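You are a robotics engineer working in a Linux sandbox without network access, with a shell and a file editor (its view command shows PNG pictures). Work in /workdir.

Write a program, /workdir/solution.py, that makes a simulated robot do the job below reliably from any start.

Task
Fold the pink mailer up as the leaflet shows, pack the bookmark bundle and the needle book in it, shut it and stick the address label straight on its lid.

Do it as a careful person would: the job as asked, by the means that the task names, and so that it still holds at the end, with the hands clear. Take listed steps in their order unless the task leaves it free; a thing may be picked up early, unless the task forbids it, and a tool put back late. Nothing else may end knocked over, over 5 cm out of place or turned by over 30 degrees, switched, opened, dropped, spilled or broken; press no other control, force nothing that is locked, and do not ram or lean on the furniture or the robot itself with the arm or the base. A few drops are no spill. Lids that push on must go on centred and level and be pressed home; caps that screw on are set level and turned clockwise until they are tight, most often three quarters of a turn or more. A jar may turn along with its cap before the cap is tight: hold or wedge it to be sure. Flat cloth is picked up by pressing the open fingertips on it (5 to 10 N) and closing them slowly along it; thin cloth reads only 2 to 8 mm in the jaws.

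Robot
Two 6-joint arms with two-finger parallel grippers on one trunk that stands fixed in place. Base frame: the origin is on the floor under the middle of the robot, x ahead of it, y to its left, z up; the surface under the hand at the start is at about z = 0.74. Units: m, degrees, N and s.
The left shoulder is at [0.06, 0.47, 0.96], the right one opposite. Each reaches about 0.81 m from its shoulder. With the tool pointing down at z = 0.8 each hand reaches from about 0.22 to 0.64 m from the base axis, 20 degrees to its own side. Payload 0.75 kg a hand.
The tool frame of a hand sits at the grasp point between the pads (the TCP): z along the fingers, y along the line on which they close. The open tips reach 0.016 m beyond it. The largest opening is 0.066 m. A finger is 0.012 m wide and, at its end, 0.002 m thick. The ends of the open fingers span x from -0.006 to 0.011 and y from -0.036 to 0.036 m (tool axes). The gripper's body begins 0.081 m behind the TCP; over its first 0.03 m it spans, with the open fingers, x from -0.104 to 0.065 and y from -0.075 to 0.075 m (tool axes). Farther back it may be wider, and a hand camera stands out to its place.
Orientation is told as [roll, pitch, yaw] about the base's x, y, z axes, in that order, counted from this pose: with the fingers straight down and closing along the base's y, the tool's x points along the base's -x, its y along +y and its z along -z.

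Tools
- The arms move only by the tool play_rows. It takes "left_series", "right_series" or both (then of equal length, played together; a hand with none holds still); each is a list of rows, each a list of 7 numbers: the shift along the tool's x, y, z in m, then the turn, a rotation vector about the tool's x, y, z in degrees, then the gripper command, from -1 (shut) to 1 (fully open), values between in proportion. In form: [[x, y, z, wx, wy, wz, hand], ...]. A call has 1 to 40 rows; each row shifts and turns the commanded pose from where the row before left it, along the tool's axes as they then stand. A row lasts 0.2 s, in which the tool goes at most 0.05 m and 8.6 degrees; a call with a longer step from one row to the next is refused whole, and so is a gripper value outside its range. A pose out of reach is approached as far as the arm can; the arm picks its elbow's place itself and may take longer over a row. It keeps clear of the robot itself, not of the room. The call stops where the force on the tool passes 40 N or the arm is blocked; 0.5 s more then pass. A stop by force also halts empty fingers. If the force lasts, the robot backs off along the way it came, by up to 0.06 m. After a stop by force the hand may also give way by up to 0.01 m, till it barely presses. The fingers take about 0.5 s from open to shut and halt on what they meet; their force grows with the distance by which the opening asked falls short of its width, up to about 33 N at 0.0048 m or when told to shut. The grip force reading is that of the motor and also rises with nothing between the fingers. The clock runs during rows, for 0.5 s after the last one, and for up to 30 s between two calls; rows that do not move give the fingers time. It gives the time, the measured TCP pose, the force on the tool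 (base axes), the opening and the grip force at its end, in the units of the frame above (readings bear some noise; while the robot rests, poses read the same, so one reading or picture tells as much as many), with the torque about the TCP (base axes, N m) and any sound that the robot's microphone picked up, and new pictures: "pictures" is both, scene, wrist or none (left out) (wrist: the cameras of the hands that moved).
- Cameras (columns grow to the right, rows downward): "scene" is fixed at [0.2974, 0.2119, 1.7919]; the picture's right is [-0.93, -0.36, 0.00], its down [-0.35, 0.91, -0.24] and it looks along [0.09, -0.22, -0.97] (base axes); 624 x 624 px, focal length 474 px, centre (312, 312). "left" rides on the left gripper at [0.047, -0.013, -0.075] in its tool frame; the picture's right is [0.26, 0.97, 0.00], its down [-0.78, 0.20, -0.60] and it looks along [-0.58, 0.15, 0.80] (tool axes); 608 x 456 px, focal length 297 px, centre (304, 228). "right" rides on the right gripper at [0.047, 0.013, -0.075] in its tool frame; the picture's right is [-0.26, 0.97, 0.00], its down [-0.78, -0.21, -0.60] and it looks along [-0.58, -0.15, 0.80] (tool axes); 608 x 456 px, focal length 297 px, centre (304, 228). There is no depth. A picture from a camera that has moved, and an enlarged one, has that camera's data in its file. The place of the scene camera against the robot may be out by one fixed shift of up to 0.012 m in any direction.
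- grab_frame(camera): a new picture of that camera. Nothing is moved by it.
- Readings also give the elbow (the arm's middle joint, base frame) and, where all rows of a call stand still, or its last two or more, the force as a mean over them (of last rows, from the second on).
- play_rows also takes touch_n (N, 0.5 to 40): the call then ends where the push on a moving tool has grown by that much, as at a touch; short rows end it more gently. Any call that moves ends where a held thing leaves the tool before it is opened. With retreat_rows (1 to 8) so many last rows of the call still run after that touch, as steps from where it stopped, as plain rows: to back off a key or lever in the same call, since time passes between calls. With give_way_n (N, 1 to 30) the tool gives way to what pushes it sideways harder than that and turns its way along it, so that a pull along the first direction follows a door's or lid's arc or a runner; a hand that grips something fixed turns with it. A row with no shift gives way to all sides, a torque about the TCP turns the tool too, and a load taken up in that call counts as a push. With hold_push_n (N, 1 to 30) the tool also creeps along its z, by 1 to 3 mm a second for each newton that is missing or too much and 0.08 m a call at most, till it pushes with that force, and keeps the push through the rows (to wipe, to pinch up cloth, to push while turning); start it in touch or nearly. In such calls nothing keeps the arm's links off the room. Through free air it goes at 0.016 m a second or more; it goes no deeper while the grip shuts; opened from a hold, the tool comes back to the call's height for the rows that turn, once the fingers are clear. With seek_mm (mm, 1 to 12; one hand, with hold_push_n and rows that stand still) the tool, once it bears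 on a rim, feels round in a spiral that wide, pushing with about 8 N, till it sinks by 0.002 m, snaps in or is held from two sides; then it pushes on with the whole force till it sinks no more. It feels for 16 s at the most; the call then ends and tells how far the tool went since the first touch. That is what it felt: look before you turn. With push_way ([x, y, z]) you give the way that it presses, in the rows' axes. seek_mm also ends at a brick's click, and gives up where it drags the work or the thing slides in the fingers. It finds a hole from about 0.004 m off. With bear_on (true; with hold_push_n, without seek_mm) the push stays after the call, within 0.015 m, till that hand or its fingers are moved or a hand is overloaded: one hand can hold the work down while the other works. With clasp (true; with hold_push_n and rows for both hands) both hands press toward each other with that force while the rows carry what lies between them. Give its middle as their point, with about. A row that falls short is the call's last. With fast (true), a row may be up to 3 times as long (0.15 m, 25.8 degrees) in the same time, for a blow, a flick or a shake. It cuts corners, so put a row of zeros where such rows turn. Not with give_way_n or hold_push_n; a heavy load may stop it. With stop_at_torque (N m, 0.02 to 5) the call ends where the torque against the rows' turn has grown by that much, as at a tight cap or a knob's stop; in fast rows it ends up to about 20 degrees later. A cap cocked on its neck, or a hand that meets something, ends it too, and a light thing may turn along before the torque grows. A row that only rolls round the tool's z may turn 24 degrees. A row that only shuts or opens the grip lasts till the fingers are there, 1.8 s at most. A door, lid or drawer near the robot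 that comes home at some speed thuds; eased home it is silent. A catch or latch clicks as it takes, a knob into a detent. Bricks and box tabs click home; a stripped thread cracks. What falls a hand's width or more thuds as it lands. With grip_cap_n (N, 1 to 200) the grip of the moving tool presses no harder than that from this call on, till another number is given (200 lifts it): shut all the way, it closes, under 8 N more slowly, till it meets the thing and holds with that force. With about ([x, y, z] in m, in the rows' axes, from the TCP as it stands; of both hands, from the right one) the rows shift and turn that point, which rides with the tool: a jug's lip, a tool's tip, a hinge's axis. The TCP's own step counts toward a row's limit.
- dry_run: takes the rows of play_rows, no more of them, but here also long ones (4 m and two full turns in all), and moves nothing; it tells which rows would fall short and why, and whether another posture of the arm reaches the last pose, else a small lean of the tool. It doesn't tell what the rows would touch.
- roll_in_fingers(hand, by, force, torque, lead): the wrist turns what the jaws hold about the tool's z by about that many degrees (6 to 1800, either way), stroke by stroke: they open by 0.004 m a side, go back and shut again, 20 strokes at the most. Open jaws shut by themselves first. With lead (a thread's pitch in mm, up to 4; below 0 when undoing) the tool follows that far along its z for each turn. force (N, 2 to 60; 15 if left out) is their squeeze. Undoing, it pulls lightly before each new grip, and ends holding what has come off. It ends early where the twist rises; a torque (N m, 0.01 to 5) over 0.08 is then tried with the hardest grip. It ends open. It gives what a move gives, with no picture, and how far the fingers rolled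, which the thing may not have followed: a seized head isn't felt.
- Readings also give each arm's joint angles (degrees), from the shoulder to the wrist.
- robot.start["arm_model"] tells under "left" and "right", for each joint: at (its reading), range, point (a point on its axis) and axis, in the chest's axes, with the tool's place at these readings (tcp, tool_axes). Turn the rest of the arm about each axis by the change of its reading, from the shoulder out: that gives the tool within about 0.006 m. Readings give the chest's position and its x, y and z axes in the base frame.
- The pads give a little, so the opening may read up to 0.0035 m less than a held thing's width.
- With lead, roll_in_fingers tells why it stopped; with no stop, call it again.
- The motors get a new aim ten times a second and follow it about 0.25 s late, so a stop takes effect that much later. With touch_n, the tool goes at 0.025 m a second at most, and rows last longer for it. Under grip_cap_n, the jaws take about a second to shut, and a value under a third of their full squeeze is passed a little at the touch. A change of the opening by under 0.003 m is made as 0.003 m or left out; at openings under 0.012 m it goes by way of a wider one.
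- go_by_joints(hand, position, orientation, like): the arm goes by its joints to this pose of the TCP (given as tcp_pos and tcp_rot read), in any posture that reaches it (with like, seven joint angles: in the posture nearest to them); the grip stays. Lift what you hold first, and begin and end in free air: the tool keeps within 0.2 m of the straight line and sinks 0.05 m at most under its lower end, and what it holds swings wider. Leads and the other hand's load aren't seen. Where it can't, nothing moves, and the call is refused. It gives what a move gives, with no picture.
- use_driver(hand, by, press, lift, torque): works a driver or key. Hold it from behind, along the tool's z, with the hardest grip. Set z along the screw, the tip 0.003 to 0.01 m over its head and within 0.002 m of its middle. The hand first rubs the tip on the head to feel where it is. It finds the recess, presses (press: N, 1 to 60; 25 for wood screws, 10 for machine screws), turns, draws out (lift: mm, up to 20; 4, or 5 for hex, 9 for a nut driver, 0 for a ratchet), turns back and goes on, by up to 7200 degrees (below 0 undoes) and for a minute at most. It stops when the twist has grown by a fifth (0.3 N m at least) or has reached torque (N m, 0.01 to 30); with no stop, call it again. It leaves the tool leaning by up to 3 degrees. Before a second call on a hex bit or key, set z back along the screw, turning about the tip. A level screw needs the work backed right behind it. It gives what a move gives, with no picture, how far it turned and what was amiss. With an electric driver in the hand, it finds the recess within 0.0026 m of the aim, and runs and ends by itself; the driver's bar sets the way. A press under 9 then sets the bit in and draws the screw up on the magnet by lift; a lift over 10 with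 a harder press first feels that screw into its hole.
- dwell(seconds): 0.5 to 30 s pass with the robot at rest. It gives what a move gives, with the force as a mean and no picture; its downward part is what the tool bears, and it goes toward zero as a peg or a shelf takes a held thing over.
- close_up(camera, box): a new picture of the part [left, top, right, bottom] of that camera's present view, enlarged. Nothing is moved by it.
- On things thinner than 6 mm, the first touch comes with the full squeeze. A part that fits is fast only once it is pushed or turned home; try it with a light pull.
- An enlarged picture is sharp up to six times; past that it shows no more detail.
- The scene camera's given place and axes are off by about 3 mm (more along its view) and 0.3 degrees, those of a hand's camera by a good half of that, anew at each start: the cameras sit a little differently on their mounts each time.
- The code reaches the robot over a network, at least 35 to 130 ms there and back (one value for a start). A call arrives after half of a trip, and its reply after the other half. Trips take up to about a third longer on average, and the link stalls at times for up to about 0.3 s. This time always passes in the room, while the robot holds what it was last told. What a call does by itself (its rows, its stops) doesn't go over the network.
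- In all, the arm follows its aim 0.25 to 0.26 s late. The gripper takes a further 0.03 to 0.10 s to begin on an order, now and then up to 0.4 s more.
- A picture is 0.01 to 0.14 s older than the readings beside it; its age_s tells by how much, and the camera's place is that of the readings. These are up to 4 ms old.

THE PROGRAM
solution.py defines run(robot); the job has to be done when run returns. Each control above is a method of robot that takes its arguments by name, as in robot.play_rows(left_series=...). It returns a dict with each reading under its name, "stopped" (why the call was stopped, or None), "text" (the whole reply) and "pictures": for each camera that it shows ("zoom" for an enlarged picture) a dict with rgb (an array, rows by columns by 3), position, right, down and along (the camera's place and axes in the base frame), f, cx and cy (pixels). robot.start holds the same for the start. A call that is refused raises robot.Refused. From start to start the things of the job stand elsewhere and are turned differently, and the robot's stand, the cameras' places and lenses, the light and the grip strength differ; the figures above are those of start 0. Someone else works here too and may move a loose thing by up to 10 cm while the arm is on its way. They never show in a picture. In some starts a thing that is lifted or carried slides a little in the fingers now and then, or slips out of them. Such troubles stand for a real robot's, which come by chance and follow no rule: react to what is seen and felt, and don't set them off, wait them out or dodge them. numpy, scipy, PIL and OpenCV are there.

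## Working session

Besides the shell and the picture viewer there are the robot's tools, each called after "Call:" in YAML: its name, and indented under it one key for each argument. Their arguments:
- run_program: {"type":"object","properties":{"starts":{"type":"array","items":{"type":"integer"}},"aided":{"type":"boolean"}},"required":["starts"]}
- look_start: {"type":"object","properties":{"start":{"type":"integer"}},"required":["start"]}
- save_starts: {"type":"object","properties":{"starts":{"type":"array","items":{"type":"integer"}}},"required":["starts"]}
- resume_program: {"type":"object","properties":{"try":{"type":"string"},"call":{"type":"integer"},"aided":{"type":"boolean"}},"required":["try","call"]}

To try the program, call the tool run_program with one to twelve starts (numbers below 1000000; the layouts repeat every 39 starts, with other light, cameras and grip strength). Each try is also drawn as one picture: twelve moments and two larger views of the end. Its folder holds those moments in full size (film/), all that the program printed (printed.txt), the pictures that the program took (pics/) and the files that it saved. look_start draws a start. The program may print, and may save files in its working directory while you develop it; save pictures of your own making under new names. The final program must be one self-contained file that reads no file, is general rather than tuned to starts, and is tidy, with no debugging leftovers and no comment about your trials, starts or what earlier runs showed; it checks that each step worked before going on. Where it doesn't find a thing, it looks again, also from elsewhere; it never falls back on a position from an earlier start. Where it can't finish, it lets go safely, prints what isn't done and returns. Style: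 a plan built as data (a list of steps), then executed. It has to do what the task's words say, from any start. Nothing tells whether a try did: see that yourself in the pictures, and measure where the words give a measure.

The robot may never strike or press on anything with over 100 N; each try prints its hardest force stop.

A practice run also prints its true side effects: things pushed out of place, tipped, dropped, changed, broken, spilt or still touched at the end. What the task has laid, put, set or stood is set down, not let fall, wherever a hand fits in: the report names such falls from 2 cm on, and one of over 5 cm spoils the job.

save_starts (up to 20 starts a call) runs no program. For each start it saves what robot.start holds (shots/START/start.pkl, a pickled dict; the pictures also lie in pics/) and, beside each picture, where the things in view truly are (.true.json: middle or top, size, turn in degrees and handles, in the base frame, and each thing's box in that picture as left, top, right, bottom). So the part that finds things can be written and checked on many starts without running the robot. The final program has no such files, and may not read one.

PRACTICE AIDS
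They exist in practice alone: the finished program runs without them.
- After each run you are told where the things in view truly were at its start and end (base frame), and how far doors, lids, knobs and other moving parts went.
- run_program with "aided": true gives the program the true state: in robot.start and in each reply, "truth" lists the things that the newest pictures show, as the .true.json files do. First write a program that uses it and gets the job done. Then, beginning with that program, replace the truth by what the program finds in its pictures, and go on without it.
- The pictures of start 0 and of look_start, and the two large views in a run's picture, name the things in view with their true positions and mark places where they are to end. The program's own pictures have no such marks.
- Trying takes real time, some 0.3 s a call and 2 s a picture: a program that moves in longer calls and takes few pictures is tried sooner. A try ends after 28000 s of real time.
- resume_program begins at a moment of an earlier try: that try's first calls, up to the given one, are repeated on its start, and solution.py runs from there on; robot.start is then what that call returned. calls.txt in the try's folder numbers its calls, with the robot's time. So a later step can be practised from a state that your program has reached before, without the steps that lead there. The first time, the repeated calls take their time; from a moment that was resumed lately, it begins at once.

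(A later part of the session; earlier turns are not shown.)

Call:
run_program:
  starts: [24,3,10]
  aided: true

```text
start 24: the program ran to its end; ended at 52 s after 52 calls; force stops 0; side effects: none; picture: runs/072_start24/film.png
truly, at the start (base frame, m): pink mailer middle [0.38, 0.101, 0.741], turned -79.0 degrees; bookmark bundle middle [0.538, 0.422, 0.753], turned -84.0 degrees; pink mailer inside top [0.384, 0.102, 0.743], turned -79.0 degrees; needle book middle [0.433, 0.414, 0.753], turned -90.0 degrees; address label middle [0.429, -0.276, 0.815], turned -107.0 degrees; pink mailer right front ear middle [0.322, -0.022, 0.741], turned to -0.0 degrees (shut 90.0, open 0.0); pink mailer right outer wall middle [0.402, -0.017, 0.741], turned to -0.0 degrees (shut 90.0, open 0.0); pink mailer front wall middle [0.301, 0.086, 0.741], turned to 0.0 degrees (shut 90.0, open 0.0); pink mailer right wall top middle [0.409, -0.05, 0.741], turned to -0.0 degrees (shut 90.0, open 0.0); pink mailer right inner wall middle [0.414, -0.081, 0.741], turned to -0.0 degrees (shut 90.0, open 0.0); white order tray middle [0.483, 0.418, 0.746], turned -86.0 degrees; pink mailer left lid wing middle [0.519, 0.23, 0.741], turned to 0.0 degrees (shut 90.0, open 0.0); pink mailer left back ear middle [0.437, 0.224, 0.741], turned to 0.0 degrees (shut 90.0, open 0.0); pink mailer left inner wall middle [0.345, 0.283, 0.741], turned to -0.0 degrees (shut 90.0, open 0.0); pink mailer right back ear middle [0.479, 0.008, 0.741], turned to 0.0 degrees (shut 90.0, open 0.0); pink mailer left wall top middle [0.351, 0.252, 0.741], turned to -0.0 degrees (shut 90.0, open 0.0)
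truly, at the end (base frame, m): pink mailer middle [0.364, 0.09, 0.742], turned -80.0 degrees; bookmark bundle middle [0.538, 0.422, 0.753], turned -84.0 degrees; pink mailer inside top [0.368, 0.091, 0.743], turned -80.0 degrees; needle book middle [0.433, 0.414, 0.753], turned -90.0 degrees; address label middle [0.429, -0.276, 0.815], turned -107.0 degrees; pink mailer left lid wing middle [0.504, 0.217, 0.742], turned to -0.0 degrees (shut 90.0, open 0.0); pink mailer left back ear middle [0.423, 0.212, 0.742], turned to 0.8 degrees (shut 90.0, open 0.0); pink mailer lid middle [0.522, 0.118, 0.742], turned to -0.0 degrees (shut 90.0, open 0.0); pink mailer back wall middle [0.443, 0.104, 0.742], turned to -0.0 degrees (shut 90.0, open 0.0); pink mailer tuck flap middle [0.596, 0.131, 0.742], turned to 0.5 degrees (shut 90.0, open 0.0); pink mailer left outer wall middle [0.343, 0.209, 0.742], turned to 0.0 degrees (shut 90.0, open 0.0); pink mailer left wall top middle [0.337, 0.241, 0.742], turned to 0.0 degrees (shut 90.0, open 0.0); pink mailer left inner wall middle [0.331, 0.273, 0.742], turned to 0.0 degrees (shut 90.0, open 0.0); white order tray middle [0.483, 0.418, 0.746], turned -86.0 degrees; pink mailer right lid wing middle [0.539, 0.019, 0.742], turned to 0.1 degrees (shut 90.0, open 0.0); pink mailer left front ear middle [0.266, 0.184, 0.742], turned to 0.3 degrees (shut 90.0, open 0.0)
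truly, parts that move: pink mailer right front ear turns from 90 (shut) to 0 (open) degrees: -0 at the start, -0 to -0 on the way, -0 at the end; pink mailer right outer wall turns from 90 (shut) to 0 (open) degrees: -0 at the start, -0 to -0 on the way, -0 at the end; pink mailer front wall turns from 90 (shut) to 0 (open) degrees: 0 at the start, 0 to 0 on the way, 0 at the end; pink mailer right wall top turns from 90 (shut) to 0 (open) degrees: -0 at the start, -0 to -0 on the way, -0 at the end; pink mailer right inner wall turns from 90 (shut) to 0 (open) degrees: -0 at the start, -0 to -0 on the way, -0 at the end; pink mailer left lid wing turns from 90 (shut) to 0 (open) degrees: 0 at the start, -0.2 to 2.3 on the way, -0 at the end; pink mailer left back ear turns from 90 (shut) to 0 (open) degrees: 0 at the start, 0 to 0.8 on the way, 0.8 at the end; pink mailer left inner wall turns from 90 (shut) to 0 (open) degrees: -0 at the start, -0 to -0 on the way, 0 at the end
Trouble: the fingers missed the edge of the L wing.
Trouble: the fingers missed the edge of the L wing.
FAILED 1 raise the back wall
calls 52 sim 52 real 45

start 3: the program ran to its end; ended at 55 s after 52 calls; force stops 0; side effects: none; picture: runs/072_start3/film.png
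truly, at the start (base frame, m): pink mailer middle [0.345, -0.04, 0.741], turned -106.0 degrees; bookmark bundle middle [0.514, 0.212, 0.753], turned 163.0 degrees; pink mailer inside top [0.349, -0.041, 0.743], turned -106.0 degrees; needle book middle [0.548, 0.311, 0.753], turned 157.0 degrees; address label middle [0.432, -0.42, 0.815], turned -82.0 degrees; pink mailer left front ear middle [0.299, 0.087, 0.741], turned to -0.0 degrees (shut 90.0, open 0.0); pink mailer right front ear middle [0.239, -0.124, 0.741], turned to -0.0 degrees (shut 90.0, open 0.0); pink mailer left outer wall middle [0.379, 0.076, 0.741], turned to -0.0 degrees (shut 90.0, open 0.0); pink mailer front wall middle [0.268, -0.018, 0.741], turned to 0.0 degrees (shut 90.0, open 0.0); pink mailer right outer wall middle [0.312, -0.156, 0.741], turned to -0.0 degrees (shut 90.0, open 0.0); pink mailer left wall top middle [0.388, 0.107, 0.741], turned to -0.0 degrees (shut 90.0, open 0.0); pink mailer left inner wall middle [0.397, 0.138, 0.741], turned to -0.0 degrees (shut 90.0, open 0.0); pink mailer right wall top middle [0.303, -0.188, 0.741], turned to -0.0 degrees (shut 90.0, open 0.0); pink mailer right inner wall middle [0.294, -0.218, 0.741], turned to -0.0 degrees (shut 90.0, open 0.0); pink mailer right back ear middle [0.391, -0.168, 0.741], turned to 0.0 degrees (shut 90.0, open 0.0); pink mailer back wall middle [0.423, -0.063, 0.741], turned to -0.0 degrees (shut 90.0, open 0.0)
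truly, at the end (base frame, m): pink mailer middle [0.335, -0.019, 0.742], turned -102.0 degrees; bookmark bundle middle [0.513, 0.215, 0.753], turned 162.0 degrees; pink mailer inside top [0.339, -0.02, 0.743], turned -102.0 degrees; needle book middle [0.549, 0.313, 0.753], turned 155.0 degrees; address label middle [0.432, -0.42, 0.815], turned -82.0 degrees; pink mailer right lid wing middle [0.47, -0.152, 0.742], turned to 0.0 degrees (shut 90.0, open 0.0); pink mailer right back ear middle [0.389, -0.144, 0.742], turned to 1.2 degrees (shut 90.0, open 0.0); pink mailer lid middle [0.491, -0.053, 0.742], turned to 0.0 degrees (shut 90.0, open 0.0); pink mailer back wall middle [0.414, -0.036, 0.742], turned to -0.0 degrees (shut 90.0, open 0.0); pink mailer tuck flap middle [0.565, -0.069, 0.742], turned to 0.5 degrees (shut 90.0, open 0.0); pink mailer right outer wall middle [0.309, -0.137, 0.742], turned to 0.1 degrees (shut 90.0, open 0.0); pink mailer right wall top middle [0.302, -0.169, 0.742], turned to -0.0 degrees (shut 90.0, open 0.0); pink mailer right inner wall middle [0.295, -0.2, 0.742], turned to -0.0 degrees (shut 90.0, open 0.0); pink mailer left lid wing middle [0.513, 0.045, 0.742], turned to 0.3 degrees (shut 90.0, open 0.0); pink mailer right front ear middle [0.234, -0.11, 0.742], turned to 0.4 degrees (shut 90.0, open 0.0); label feeder middle [0.48, -0.413, 0.777], turned -82.0 degrees
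truly, parts that move: pink mailer left front ear turns from 90 (shut) to 0 (open) degrees: -0 at the start, -0 to -0 on the way, -0 at the end; pink mailer right front ear turns from 90 (shut) to 0 (open) degrees: -0 at the start, -0 to 0.4 on the way, 0.4 at the end; pink mailer left outer wall turns from 90 (shut) to 0 (open) degrees: -0 at the start, -0 to -0 on the way, -0 at the end; pink mailer front wall turns from 90 (shut) to 0 (open) degrees: 0 at the start, 0 to 0 on the way, 0 at the end; pink mailer right outer wall turns from 90 (shut) to 0 (open) degrees: -0 at the start, -0 to 0.3 on the way, 0.1 at the end; pink mailer left wall top turns from 90 (shut) to 0 (open) degrees: -0 at the start, -0 to -0 on the way, -0 at the end; pink mailer left inner wall turns from 90 (shut) to 0 (open) degrees: -0 at the start, -0 to -0 on the way, -0 at the end; pink mailer right wall top turns from 90 (shut) to 0 (open) degrees: -0 at the start, -0 to -0 on the way, -0 at the end
Trouble: the fingers missed the edge of the R wing.
Trouble: the fingers missed the edge of the R wing.
FAILED 1 raise the back wall
calls 52 sim 54 real 47

start 10: the program ran to its end; ended at 54 s after 52 calls; force stops 0; side effects: none; picture: runs/072_start10/film.png
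truly, at the start (base frame, m): pink mailer middle [0.313, 0.062, 0.741], turned -68.0 degrees; bookmark bundle middle [0.458, 0.464, 0.753], turned 25.0 degrees; pink mailer inside top [0.316, 0.064, 0.743], turned -68.0 degrees; needle book middle [0.499, 0.368, 0.753], turned 19.0 degrees; address label middle [0.365, -0.323, 0.815], turned -80.0 degrees; white order tray middle [0.479, 0.414, 0.746], turned 23.0 degrees; pink mailer left lid wing middle [0.425, 0.215, 0.741], turned to 0.0 degrees (shut 90.0, open 0.0); pink mailer right front ear middle [0.279, -0.069, 0.741], turned to -0.0 degrees (shut 90.0, open 0.0); pink mailer left back ear middle [0.346, 0.194, 0.741], turned to 0.0 degrees (shut 90.0, open 0.0); pink mailer right outer wall middle [0.357, -0.05, 0.741], turned to -0.0 degrees (shut 90.0, open 0.0); pink mailer right wall top middle [0.369, -0.08, 0.741], turned to -0.0 degrees (shut 90.0, open 0.0); pink mailer front wall middle [0.238, 0.033, 0.741], turned to 0.0 degrees (shut 90.0, open 0.0); pink mailer right inner wall middle [0.381, -0.11, 0.741], turned to -0.0 degrees (shut 90.0, open 0.0); pink mailer left inner wall middle [0.244, 0.235, 0.741], turned to -0.0 degrees (shut 90.0, open 0.0); pink mailer left wall top middle [0.256, 0.205, 0.741], turned to -0.0 degrees (shut 90.0, open 0.0); pink mailer right back ear middle [0.427, -0.01, 0.741], turned to 0.0 degrees (shut 90.0, open 0.0)
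truly, at the end (base frame, m): pink mailer middle [0.316, 0.037, 0.742], turned -69.0 degrees; bookmark bundle middle [0.458, 0.464, 0.753], turned 25.0 degrees; pink mailer inside top [0.32, 0.038, 0.743], turned -69.0 degrees; needle book middle [0.499, 0.368, 0.753], turned 19.0 degrees; address label middle [0.365, -0.323, 0.815], turned -80.0 degrees; pink mailer left lid wing middle [0.43, 0.189, 0.742], turned to -0.0 degrees (shut 90.0, open 0.0); pink mailer lid middle [0.466, 0.095, 0.742], turned to -0.0 degrees (shut 90.0, open 0.0); pink mailer tuck flap middle [0.536, 0.122, 0.742], turned to 0.8 degrees (shut 90.0, open 0.0); pink mailer back wall middle [0.392, 0.066, 0.742], turned to 0.0 degrees (shut 90.0, open 0.0); label feeder middle [0.412, -0.315, 0.777], turned -80.0 degrees; white order tray middle [0.479, 0.414, 0.746], turned 23.0 degrees; pink mailer right back ear middle [0.43, -0.037, 0.742], turned to 0.0 degrees (shut 90.0, open 0.0); pink mailer left front ear middle [0.202, 0.11, 0.742], turned to 0.4 degrees (shut 90.0, open 0.0); pink mailer front wall middle [0.241, 0.008, 0.742], turned to -0.0 degrees (shut 90.0, open 0.0); pink mailer right outer wall middle [0.36, -0.076, 0.742], turned to 0.0 degrees (shut 90.0, open 0.0); pink mailer right wall top middle [0.372, -0.106, 0.742], turned to 0.1 degrees (shut 90.0, open 0.0)
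truly, parts that move: pink mailer left lid wing turns from 90 (shut) to 0 (open) degrees: 0 at the start, -0.2 to 0.1 on the way, -0 at the end; pink mailer right front ear turns from 90 (shut) to 0 (open) degrees: -0 at the start, -0 to -0 on the way, -0 at the end; pink mailer left back ear turns from 90 (shut) to 0 (open) degrees: 0 at the start, 0 to 0 on the way, 0 at the end; pink mailer right outer wall turns from 90 (shut) to 0 (open) degrees: -0 at the start, -0.1 to -0 on the way, 0 at the end; pink mailer right wall top turns from 90 (shut) to 0 (open) degrees: -0 at the start, -0 to 0.1 on the way, 0.1 at the end; pink mailer front wall turns from 90 (shut) to 0 (open) degrees: 0 at the start, 0 to 0 on the way, -0 at the end; pink mailer right inner wall turns from 90 (shut) to 0 (open) degrees: -0 at the start, -0 to 0.1 on the way, 0.1 at the end; pink mailer left inner wall turns from 90 (shut) to 0 (open) degrees: -0 at the start, -0 to -0 on the way, -0 at the end
Trouble: the fingers missed the edge of the L wing.
Trouble: the fingers missed the edge of the L wing.
FAILED 1 raise the back wall
calls 52 sim 54 real 44
```

```bash
cd /workdir; cat runs/072_start24/log.txt; cat runs/072_start10/log.txt; grep -n "def pry" -A22 dev/s1.py dev/t1.py dev/s2.py | head -70; cat tmp/fk_all.txt
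```

```text
0 0 == 0 find the things
17 20 left [-1.7 -0.   0.2  3.9 -0.9 -2.3 -1.1 -0.3  2.2  0.2  0.2  0.1]
17 20 right [-0.2 -0.5  0.6  1.9 -2.5 -1.  -0.2 -0.1  2.2  0.1  0.1  0.1]
22 27 == 1 raise the back wall
25 27 look (1.2,-1.5,-0.3) back=-0/0 lid=999/0
25 27 place 20 [385.  30.] -90
25 27 plan left 16 7 16 15 ((10, -5, 3), 35, -30, 0)
25 27 place 20 [385.  50.] -90
25 27 plan right -99 -99 16 0 ((0, 12, 3), 15, -15, 30)
30 31 look (0.0,0.0,-0.0)
31 34 lag [ 0.6 -0.1 -0.6]
33 37 pinch edge of the L wing 0.0
33 37 TROUBLE the fingers missed the edge of the L wing
37 40 look (4.4,-9.0,-1.0) back=-0/-0 lid=0/0
37 40 NOT DONE raise the back wall
40 40 look (0.0,0.0,-0.0) back=-0/-0 lid=0/0
40 40 place 20 [385.  30.] -90
40 40 plan left 16 7 16 15 ((10, -5, 3), 35, -30, 0)
40 40 place 20 [385.  50.] -90
40 40 plan right -99 -99 16 0 ((0, 12, 3), 15, -15, 30)
45 43 look (0.2,1.0,-0.0)
46 46 lag [ 1.4  0.5 -0.4]
48 49 pinch edge of the L wing 33.9
48 49 TROUBLE the fingers missed the edge of the L wing
52 52 look (3.4,-9.7,-0.0) back=-0/-0 lid=-0/0
52 52 NOT DONE raise the back wall
52 52 == end
0 0 == 0 find the things
17 20 left [ 0.3  0.8 -1.  -0.2  2.3  0.3  0.8  0.7 -0.3  0.  -0.  -0. ]
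17 20 right [-0.   0.4 -0.6  0.2  0.8 -1.7  1.   0.5  4.2  0.   0.1  0.1]
22 27 == 1 raise the back wall
25 27 look (0.3,0.9,0.1) back=-0/0 lid=-0/0
25 27 place 20 [385.  20.] -90
25 27 plan left 16 23 16 0 ((15, 0, 3), 25, 15, -30)
25 27 place 20 [385.  20.] -90
25 27 plan right -99 -7 16 0 ((0, 12, 3), 15, -15, 30)
30 32 look (0.0,0.0,-0.0)
31 35 lag [ 1.2 -0.4  2.3]
33 38 pinch edge of the L wing 0.0
33 38 TROUBLE the fingers missed the edge of the L wing
37 41 look (13.7,-3.4,-1.0) back=-0/-0 lid=0/-0
37 41 NOT DONE raise the back wall
40 41 look (0.0,0.0,0.0) back=-0/-0 lid=0/0
40 41 place 20 [385.  20.] -90
40 41 plan left 16 23 16 0 ((15, 0, 3), 25, 15, -30)
40 41 place 20 [385.  20.] -90
40 41 plan right -11 2 16 35 ((0, 12, 3), 15, -15, 30)
45 44 look (0.0,0.0,0.0)
46 47 lag [ 2.  -1.9  2.2]
48 50 pinch edge of the L wing 0.0
48 50 TROUBLE the fingers missed the edge of the L wing
52 54 look (10.6,-3.0,0.0) back=0/-0 lid=-0/0
52 54 NOT DONE raise the back wall
52 54 == end
dev/s1.py:45:def pry_pose(M,sg,edge,out,span,big,side,t,w):
dev/s1.py-46-    T=posed(M,sg,np.array([*edge,2.6])-span*out,(sd(t)*out-cd(t)*EZ)*cd(side)+sd(side)*big,cd(t)*out+sd(t)*EZ,big,-w/2)
dev/s1.py-47-    return T@shift(-5.8*np.sign(side),0,0)
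dev/s1.py:48:def pry(rig,h,name,P,span,grip,angle,bend):
dev/s1.py-49-    """one fingertip stands beside the crease, the other takes the cut edge and lifts it"""
dev/s1.py-50-    a=rig.arm[h]; w=min(66,span+9)
dev/s1.py-51-    travel(rig,h,up(P(-2,w),40),bend,w,[up(P(-2,w),8)],speed=100); rig.settle(h)
dev/s1.py-52-    rig.move(**{h:[P(-2,w),Push(0,0,-2*grip-4)]},speed=20,free=False); rig.held={h:span}; e=(inv(P(-2,w))@a.tip())[:3,3].round(1)
dev/s1.py-53-    rig.move(**{h:[To(P(-2,span+1),None,0),Grip(0,8)]},free=False,opt=dict(grip_cap_n=grip)); w0=a.opening
dev/s1.py-54-    if w0<span-7 and not FAKE: raise Trouble('pry missed %s %s'%(w0,e))
dev/s1.py-55-    a.qd=a.solve(P(-2,w0),a.qd); rig.folds[name]=angle
dev/s1.py-56-    rig.move(**{h:[P(angle,w0)]},turn=15,free=False,hold=2); w1=a.opening; x=angles(rig,name); rig.held={}; rig.folds[name]=.55*(angle-8)
dev/s1.py-57-    rig.move(**{h:[Grip(66),Push(0,0,0),up(P(angle,w0),40)]},free=False,opt=dict(grip_cap_n=200))
dev/s1.py-58-    print('pry',name,e,round(w0,1),round(w1,1),x,angles(rig,name))
dev/s1.py-59-def wall_pose(M,sg,wall,angle,X,r,Z,slope,phi,w):
dev/s1.py-60-    """the pad that lies behind a wall: its tip at X, r from the crease and Z into the card"""
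dev/s1.py-61-    v=EY*(1 if wall=='back' else -1); F=M@folded(wall,{wall:angle})
dev/s1.py-62-    z=-cd(slope)*(cd(phi)*EX+sd(phi)*v)-sd(slope)*EZ
dev/s1.py-63-    return posed(F,sg,X*EX+(51.5+r)*v+Z*EZ,z,EZ,v-.3*EX,-w/2)
dev/s1.py-64-def lag(a,n):
dev/s1.py-65-    """the push along n that the arm lacks to be where it should"""
dev/s1.py-66-    J=n@jacobian(a.h,a.q+a.off,a.tip()[:3,3]); return n@(a.goal()-a.tip())[:3,3]/np.radians(J@(J/STIFF))
dev/s1.py-67-def swing_wall(rig,h,wall,keys,down=0,rest=None,across=0):
dev/s1.py-68-    a=rig.arm[h]; v=1 if wall=='back' else -1
dev/s1.py-69-    for k in keys:
dev/s1.py-70-        R=(rig.M@folded(wall,{wall:k[0]}))[:3,:3]; rig.folds[wall]=k[0]; rig.tag='%s%d'%(wall,k[0])
--
dev/s2.py:46:def pry_side(rig,h):
dev/s2.py-47-    rig.tag='pry'; pry(rig,h,'LR'[h=='right']+' inner',lambda t,w:pry_pose(rig.M,SIDE[h],(213.3,-22),EX,58,-EY,0,t,w),58,11,29,0); relocate(rig)
dev/s2.py-48-def raise_side(rig,h):
dev/s2.py-49-    sg=SIDE[h]; n='LR'[h=='right']+' '; a=rig.arm[h]; A=lambda:angles(rig,n+'outer',n+'top',n+'inner','front','back')
dev/s2.py-50-    P=lambda k:hook_pose(rig.M,sg,*k); _,bend=ease(rig,h,[P(k) for k in HOOK])
dev/s2.py-51-    rig.tag='hook'; travel(rig,h,up(P(HOOK[0]),30),bend,66,[up(P(HOOK[0]),4)]); rig.settle(h)
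dev/s2.py-52-    rig.move(**{h:[P(k) for k in HOOK[:7]]},speed=50,free=False); print(A(),err(rig,h))
dev/s2.py-53-    rig.move(**{h:[P(k) for k in HOOK[7:]]},speed=80,free=False); rig.folds.update({n+'outer':44,n+'top':4,n+'inner':14}); relocate(rig); mark(rig,'hooked'+n[0])
dev/s2.py-54-def roll_side(rig,h):
dev/s2.py-55-    sg=SIDE[h]; n='LR'[h=='right']+' '; a=rig.arm[h]; A=lambda:angles(rig,n+'outer',n+'top',n+'inner')
dev/s2.py-56-    P=lambda *k:roll_pose(rig.M,sg,*k); _,bend=ease(rig,h,[P(*k) for k in ROLL]); rig.tag='roll'; travel(rig,h,P(*ROLL[0]),bend,66); rig.settle(h)
dev/s2.py-57-    rig.folds.update({n+'outer':90,n+'top':10,n+'inner':23}); rig.move(**{h:[To(P(*k),None,k[3]) for k in ROLL[1:5]]},speed=50,free=False); print(A(),err(rig,h))
dev/s2.py-58-    rig.folds.update({n+'top':90,n+'inner':31,n+'front ear':90,n+'back ear':90})
dev/s2.py-59-    for k in ROLL[5:]: rig.move(**{h:[To(P(*k),None,k[3])]},speed=30,turn=20,free=False); print(k,A(),err(rig,h))
dev/s2.py-60-    rig.folds.update({n+'top':90,n+'inner':90}); rig.held={h:9.6}; rig.tag='lock'; mark(rig,'landed'+n[0])
dev/s2.py-61-    for k in((76,35,100,24),(80,36,94,16),(83,36,89,10),(83,39,86,10)):
dev/s2.py-62-        r=rig.move(**{h:[To(P(*k),None,0),Grip(0,3)]},speed=10,turn=10,free=False,opt=dict(grip_cap_n=24)); print(A(),err(rig,h),round(a.opening,1),heard(r))
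dev/s2.py-63-        if a.opening<10.5: break
dev/s2.py-64-    for k in((83,28,91,10),(83,20,92,10),(83,13,92,10)):
dev/s2.py-65-        r=rig.move(**{h:[P(*k)]},speed=15,free=False); print(A(),err(rig,h),round(a.opening,1),heard(r))
dev/s2.py-66-    rig.held={}
dev/s2.py-67-    rig.move(**{h:[Grip(24),P(84,75,90,10),To(P(85.5,69,90,0),None,0),Grip(0,2)]},free=False,opt=dict(grip_cap_n=200))
dev/s2.py-68-    r=rig.move(**{h:[P(85.5,62,90,0),Push(0,0,-32),Grip(0,2),Push(0,0,0),P(87.4,72,90,0)]},speed=15,free=False); print(A(),heard(r)); mark(rig,'locked'+n[0])
0: sim 737s real 29s
   raise the back wall: push_wall/overfold/fold_back 6 l.rail/lid:-9 l.rail/tuck:-5
   raise the back wall: push_wall/overfold/fold_back 4 l.rail/lid:-14 l.rail/tuck:-10
   raise the back wall: push_wall/overfold/fold_back 5 l.rail/lid:-14 l.rail/tuck:-12 l.cam/lid:-14 l.D405/tuck:-11 l.wrist/tuck:-13
   raise the back wall: push_wall/overfold/fold_back 5 l.rail/lid:-14 l.rail/tuck:-14 l.cam/lid:-14 l.cam/tuck:-1 l.cam/L wing:-1 l.D405/tuck:-15 l.wrist/tuck:-13
   raise the back wall: push_wall/overfold/fold_back 4 l.rail/lid:-14 l.rail/tuck:-15 l.cam/lid:-15 l.cam/tuck:-5 l.cam/L wing:-1 l.D405/tuck:-14 l.wrist/tuck:-9
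   raise the back wall: push_wall/overfold/fold_back 1 l.rail/lid:-11 l.rail/tuck:-14 l.cam/lid:-6 l.D405/tuck:-1
   raise the back wall: push_wall/overfold/fold_back 14 l.rail/lid:-15 l.rail/tuck:-14 l.cam/lid:-14 l.cam/tuck:-4 l.cam/L wing:-1 l.D405/tuck:-15 l.wrist/tuck:-14
   raise the back wall: push_wall/overfold/fold_back 11 l.rail/lid:-15 l.rail/tuck:-10
   raise the front wall: push_wall/overfold/fold_front 2 l.D405/lid:-1 l.D405/L wing:-1
   raise the front wall: push_wall/overfold/fold_front 1 l.D405/lid:-1 l.D405/L wing:-1
   fold the left back ear: fold_ear 4 l.rail/L wing:-6
   fold the left back ear: fold_ear 3 l.rail/L wing:-10
   fold the left back ear: fold_ear 13 l.rail/L wing:-5
   fold the right front e: travel/approach/hold_wall/make_room/steady/fold_ear 6 l.D405/robot:6
   fold the right front e: approach/hold_wall/make_room/steady/fold_ear 2 l.D405/robot:6
   fold the right front e: hold_wall/make_room/steady/fold_ear 6 l.D405/robot:6
   fold the right back ea: fold_ear 4 r.rail/R wing:-7
   fold the right back ea: fold_ear 3 r.rail/R wing:-10
   fold the right back ea: fold_ear 13 r.rail/R wing:-3
   roll the right side in: roll_side 3 l.rail/r.rail:8
   roll the right side in: roll_side 2 l.rail/r.rail:-2
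   roll the right side in: roll_side 4 l.rail/r.rail:0
   roll the right side in: roll_side 3 l.rail/r.rail:5
  shut the lid: TROUBLE the left hand cannot reach [509.  12. 945.]
  shut the lid: NOT DONE shut the lid
FAILED 17 shut the lid
1: sim 856s real 34s
   raise the back wall: push_wall/overfold/fold_back 6 l.rail/lid:-9 l.rail/tuck:-5
   raise the back wall: push_wall/overfold/fold_back 4 l.rail/lid:-14 l.rail/tuck:-10
   raise the back wall: push_wall/overfold/fold_back 5 l.rail/lid:-14 l.rail/tuck:-12 l.cam/lid:-14 l.D405/tuck:-11 l.wrist/tuck:-13
   raise the back wall: push_wall/overfold/fold_back 5 l.rail/lid:-14 l.rail/tuck:-14 l.cam/lid:-14 l.cam/tuck:-1 l.cam/L wing:-1 l.D405/tuck:-15 l.wrist/tuck:-13
   raise the back wall: push_wall/overfold/fold_back 4 l.rail/lid:-14 l.rail/tuck:-15 l.cam/lid:-15 l.cam/tuck:-5 l.cam/L wing:-1 l.D405/tuck:-14 l.wrist/tuck:-9
   raise the back wall: push_wall/overfold/fold_back 1 l.rail/lid:-11 l.rail/tuck:-14 l.cam/lid:-6 l.D405/tuck:-1
   raise the back wall: push_wall/overfold/fold_back 14 l.rail/lid:-15 l.rail/tuck:-14 l.cam/lid:-14 l.cam/tuck:-4 l.cam/L wing:-1 l.D405/tuck:-15 l.wrist/tuck:-14
   raise the back wall: push_wall/overfold/fold_back 11 l.rail/lid:-15 l.rail/tuck:-10
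   raise the front wall: push_wall/overfold/fold_front 2 l.D405/lid:-1 l.D405/L wing:-1
   raise the front wall: push_wall/overfold/fold_front 1 l.D405/lid:-1 l.D405/L wing:-1
   fold the left back ear: fold_ear 4 l.rail/L wing:-6
   fold the left back ear: fold_ear 3 l.rail/L wing:-10
   fold the left back ear: fold_ear 13 l.rail/L wing:-5
   fold the right front e: travel/approach/hold_wall/make_room/steady/fold_ear 6 l.D405/robot:6
   fold the right front e: approach/hold_wall/make_room/steady/fold_ear 2 l.D405/robot:6
   fold the right front e: hold_wall/make_room/steady/fold_ear 6 l.D405/robot:6
   fold the right back ea: fold_ear 4 r.rail/R wing:-7
   fold the right back ea: fold_ear 3 r.rail/R wing:-10
   fold the right back ea: fold_ear 13 r.rail/R wing:-3
   roll the right side in: roll_side 3 l.rail/r.rail:8
   roll the right side in: roll_side 2 l.rail/r.rail:-2
   roll the right side in: roll_side 4 l.rail/r.rail:0
   roll the right side in: roll_side 3 l.rail/r.rail:5
2: sim 858s real 38s
   raise the back wall: push_wall/overfold/fold_back 6 r.rail/lid:-9 r.rail/tuck:-5
   raise the back wall: push_wall/overfold/fold_back 4 r.rail/lid:-14 r.rail/tuck:-10
   raise the back wall: push_wall/overfold/fold_back 5 r.rail/lid:-14 r.rail/tuck:-12 r.cam/lid:-14 r.D405/tuck:-11 r.wrist/tuck:-13
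   raise the back wall: push_wall/overfold/fold_back 5 r.rail/lid:-14 r.rail/tuck:-14 r.cam/lid:-14 r.cam/tuck:-1 r.cam/R wing:-1 r.D405/tuck:-15 r.wrist/tuck:-13
   raise the back wall: push_wall/overfold/fold_back 4 r.rail/lid:-14 r.rail/tuck:-15 r.cam/lid:-15 r.cam/tuck:-5 r.cam/R wing:-1 r.D405/tuck:-14 r.wrist/tuck:-9
   raise the back wall: push_wall/overfold/fold_back 1 r.rail/lid:-11 r.rail/tuck:-14 r.cam/lid:-6 r.D405/tuck:-1
   raise the back wall: push_wall/overfold/fold_back 14 r.rail/lid:-15 r.rail/tuck:-14 r.cam/lid:-14 r.cam/tuck:-4 r.cam/R wing:-1 r.D405/tuck:-15 r.wrist/tuck:-14
   raise the back wall: push_wall/overfold/fold_back 11 r.rail/lid:-15 r.rail/tuck:-10
  raise the front wall: tight way right -4
   raise the front wall: push_wall/overfold/fold_front 2 l.D405/lid:-1 l.D405/L wing:-2
   raise the front wall: push_wall/overfold/fold_front 1 l.D405/lid:-1 l.D405/L wing:-3
   fold the left back ear: fold_ear 4 l.rail/L wing:-7
   fold the left back ear: fold_ear 3 l.rail/L wing:-10
   fold the left back ear: fold_ear 13 l.rail/L wing:-3
   fold the right back ea: fold_ear 4 r.rail/R wing:-6
   fold the right back ea: fold_ear 3 r.rail/R wing:-10
   fold the right back ea: fold_ear 13 r.rail/R wing:-5
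   roll the right side in: roll_side 3 l.rail/r.rail:8
   roll the right side in: roll_side 2 l.rail/r.rail:-2
   roll the right side in: roll_side 4 l.rail/r.rail:0
   roll the right side in: roll_side 3 l.rail/r.rail:5
   lay the label on the l: lay_label 6 l.cam/r.cam:8
   lay the label on the l: lay_label 4 l.cam/r.cam:4
   lay the label on the l: lay_label 2 l.cam/r.cam:6
   lay the label on the l: lay_label 2 l.cam/r.cam:10
3: sim 738s real 36s
   raise the back wall: push_wall/overfold/fold_back 6 l.rail/lid:-9 l.rail/tuck:-5
   raise the back wall: push_wall/overfold/fold_back 4 l.rail/lid:-14 l.rail/tuck:-10
   raise the back wall: push_wall/overfold/fold_back 5 l.rail/lid:-14 l.rail/tuck:-12 l.cam/lid:-14 l.D405/tuck:-11 l.wrist/tuck:-13
   raise the back wall: push_wall/overfold/fold_back 5 l.rail/lid:-14 l.rail/tuck:-14 l.cam/lid:-14 l.cam/tuck:-1 l.cam/L wing:-1 l.D405/tuck:-15 l.wrist/tuck:-13
   raise the back wall: push_wall/overfold/fold_back 4 l.rail/lid:-14 l.rail/tuck:-15 l.cam/lid:-15 l.cam/tuck:-5 l.cam/L wing:-1 l.D405/tuck:-14 l.wrist/tuck:-9
   raise the back wall: push_wall/overfold/fold_back 1 l.rail/lid:-11 l.rail/tuck:-14 l.cam/lid:-6 l.D405/tuck:-1
   raise the back wall: push_wall/overfold/fold_back 14 l.rail/lid:-15 l.rail/tuck:-14 l.cam/lid:-14 l.cam/tuck:-4 l.cam/L wing:-1 l.D405/tuck:-15 l.wrist/tuck:-14
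   raise the back wall: push_wall/overfold/fold_back 11 l.rail/lid:-15 l.rail/tuck:-10
   raise the front wall: push_wall/overfold/fold_front 2 l.D405/lid:-1 l.D405/L wing:-1
   raise the front wall: push_wall/overfold/fold_front 1 l.D405/lid:-1 l.D405/L wing:-1
   fold the left back ear: travel/approach/fold_ear 34 l.cam/tray:2
   fold the left back ear: approach/fold_ear 2 l.cam/tray:2
   fold the left back ear: fold_ear 15 l.cam/tray:2
   fold the left back ear: fold_ear 4 l.rail/L wing:-6
   fold the left back ear: fold_ear 3 l.rail/L wing:-10
   fold the left back ear: fold_ear 13 l.rail/L wing:-5
   fold the right front e: travel/approach/hold_wall/make_room/steady/fold_ear 6 l.D405/robot:6
   fold the right front e: approach/hold_wall/make_room/steady/fold_ear 2 l.D405/robot:6
   fold the right front e: hold_wall/make_room/steady/fold_ear 6 l.D405/robot:6
   fold the right back ea: fold_ear 4 r.rail/R wing:-7
   fold the right back ea: fold_ear 3 r.rail/R wing:-10
   fold the right back ea: fold_ear 13 r.rail/R wing:-3
   roll the right side in: roll_side 3 l.rail/r.rail:8
   roll the right side in: roll_side 2 l.rail/r.rail:-2
   roll the right side in: roll_side 4 l.rail/r.rail:0
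   roll the right side in: roll_side 3 l.rail/r.rail:5
   pack the needle book: travel/pack 12 l.hand/leaflet:-6
   pack the needle book: pack 2 l.hand/leaflet:-6
   pack the needle book: pack 2 l.hand/leaflet:-14
   pack the needle book: pack 4 l.hand/leaflet:-24
   pack the needle book: pinch/pack 5 l.hand/leaflet:-24
   pack the needle book: pack 6 l.hand/leaflet:-16
  shut the lid: TROUBLE the left hand cannot reach [509. -18. 945.]
  shut the lid: NOT DONE shut the lid
FAILED 17 shut the lid
```

```bash
cd /workdir; grep -n "pry" dev/s1.py dev/t1.py | cut -c1-260; grep -h "^pry" runs/0[3-6]*/printed.txt | sort | uniq | head -40; sed -n 1,200p dev/m1.py | grep -n "def rows" -A22 | cut -c1-240
```

```text
dev/s1.py:45:def pry_pose(M,sg,edge,out,span,big,side,t,w):
dev/s1.py:48:def pry(rig,h,name,P,span,grip,angle,bend):
dev/s1.py:54:    if w0<span-7 and not FAKE: raise Trouble('pry missed %s %s'%(w0,e))
dev/s1.py:58:    print('pry',name,e,round(w0,1),round(w1,1),x,angles(rig,name))
dev/s1.py:83:        sg=SIDE[h]; prying=lambda side:lambda t,w:pry_pose(M,sg,(129.1,168),EX,56,EY,side,t,w)
dev/s1.py:84:        p=choose(rig,h,(0,15,25,35),lambda side:[up(prying(side)(0,60),70),prying(side)(0,60),prying(side)(26,55)])
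dev/s1.py:90:    rig.tag='pry'; pry(rig,h,'LR'[h=='right']+' wing',lambda t,w:pry_pose(M,sg,(129.1,168),EX,56,EY,p[1],t,w),56,6,24,p[2])
pry L front ear 40.3 0.0 LFE=12 @[349 -87 747]-18 LFE=12 @[349 -87 747]-18
pry L front ear 53.2 51.1 LFE=34 @[362  47 742]-92 LFE=12 @[363  44 741]-92
pry L front ear 53.9 51.8 LFE=35 @[371  47 742]-94 LFE=12 @[371  44 741]-94
pry L front ear 54.2 52.2 LFE=33 @[371  47 742]-93 LFE=11 @[372  45 741]-94
pry L front ear [ 0.2  0.8 -0.6] 54.2 52.2 LFE=35 @[360  45 742]-94 LFE=12 @[360  44 741]-94
pry L inner 44.8 0.0 LI=0 @[366  37 741]-88 LI=1 @[366  37 741]-88
pry L inner 59.2 54.6 LI=35 @[371  35 741]-92 LI=13 @[371  35 741]-92
pry L inner 61.6 59.8 LI=23 @[369  35 741]-91 LI=5 @[369  35 741]-91
pry L inner [ 0.3 -1.2 -1.1] 57.7 54.2 LI=33 @[374  37 741]-91 LI=11 @[374  37 741]-91
pry L inner [ 0.6  0.3 -0.6] 59.5 58.1 LI=29 @[374  37 741]-91 LI=8 @[374  37 741]-91
pry L inner [ 2.   0.8 -0.6] 59.8 58.4 LI=30 @[374  37 741]-91 LI=9 @[374  37 741]-91
pry L wing 52.8 51.4 LW=28 @[379 102 742]-79 LW=8 @[380 101 742]-80
pry L wing 52.8 51.4 LW=29 @[379 103 742]-79 LW=8 @[380 102 742]-80
pry R inner [ 0.6  0.9 -0.2] 55.6 54.9 RI=30 @[368  54 742]-90 RI=9 @[368  55 742]-90
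63:    def rows(s,steps):
64-        """commands that lead the soft, sticky joints to the wanted angles and push"""
65-        out=[]; s.expect=s.q.copy()
66-        for qd,width,F in steps:
67-            load=jacobian(s.h,qd+s.off,s.tip(qd)[:3,3]).T@F/STIFF
68-            d=np.where(np.abs(qd-s.qd)>.03,qd-s.qd,load) if F.any() else qd-s.expect
69-            moves=np.abs(d)>(.005 if F.any() else .03)
70-            s.sgn=np.where(moves,np.sign(d),s.sgn); s.expect=np.where(moves,qd,s.expect)
71-            qc=qd+PLAY*s.sgn+load; A,B=fk(s.h,s.qc),fk(s.h,qc); D=inv(A)@B
72-            k=min(1,48/(apart(A,B)[0]+1e-9),8.3/(apart(A,B)[1]+1e-9))
73-            if k<1: qc=s.qc+(qc-s.qc)*k*.97; D=inv(A)@fk(s.h,qc)
74-            out.append([*map(float,D[:3,3]/1000),*map(float,logR(D[:3,:3])),float(np.clip(width/33-1,-1,1))])
75-            s.qc,s.qd,s.F,s.width=qc,qd,F,width
76-        return out
77-    def force(s):
78-        w=1/(STIFF*(PLAY+.05)); J=jacobian(s.h,s.q+s.off,s.tip()[:3,3]).T*w[:,None]
79-        return np.linalg.solve(J.T@J+np.eye(3)/8**2,J.T@(STIFF*(s.qc-s.q-PLAY*s.sgn*.7)*w))
80-class Rig:
81-    def __init__(s,robot):
82-        s.robot=robot; s.arm={h:Arm(h,robot.start) for h in HANDS}; s.last=robot.start; s.n=0; s.scene=robot.start['pictures']['scene']
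83-    def call(s,name,**k):
84-        r=getattr(s.robot,name)(**k); s.n+=1
85-        if 'time_s' in r and 'left_tcp_pos' in r:
```

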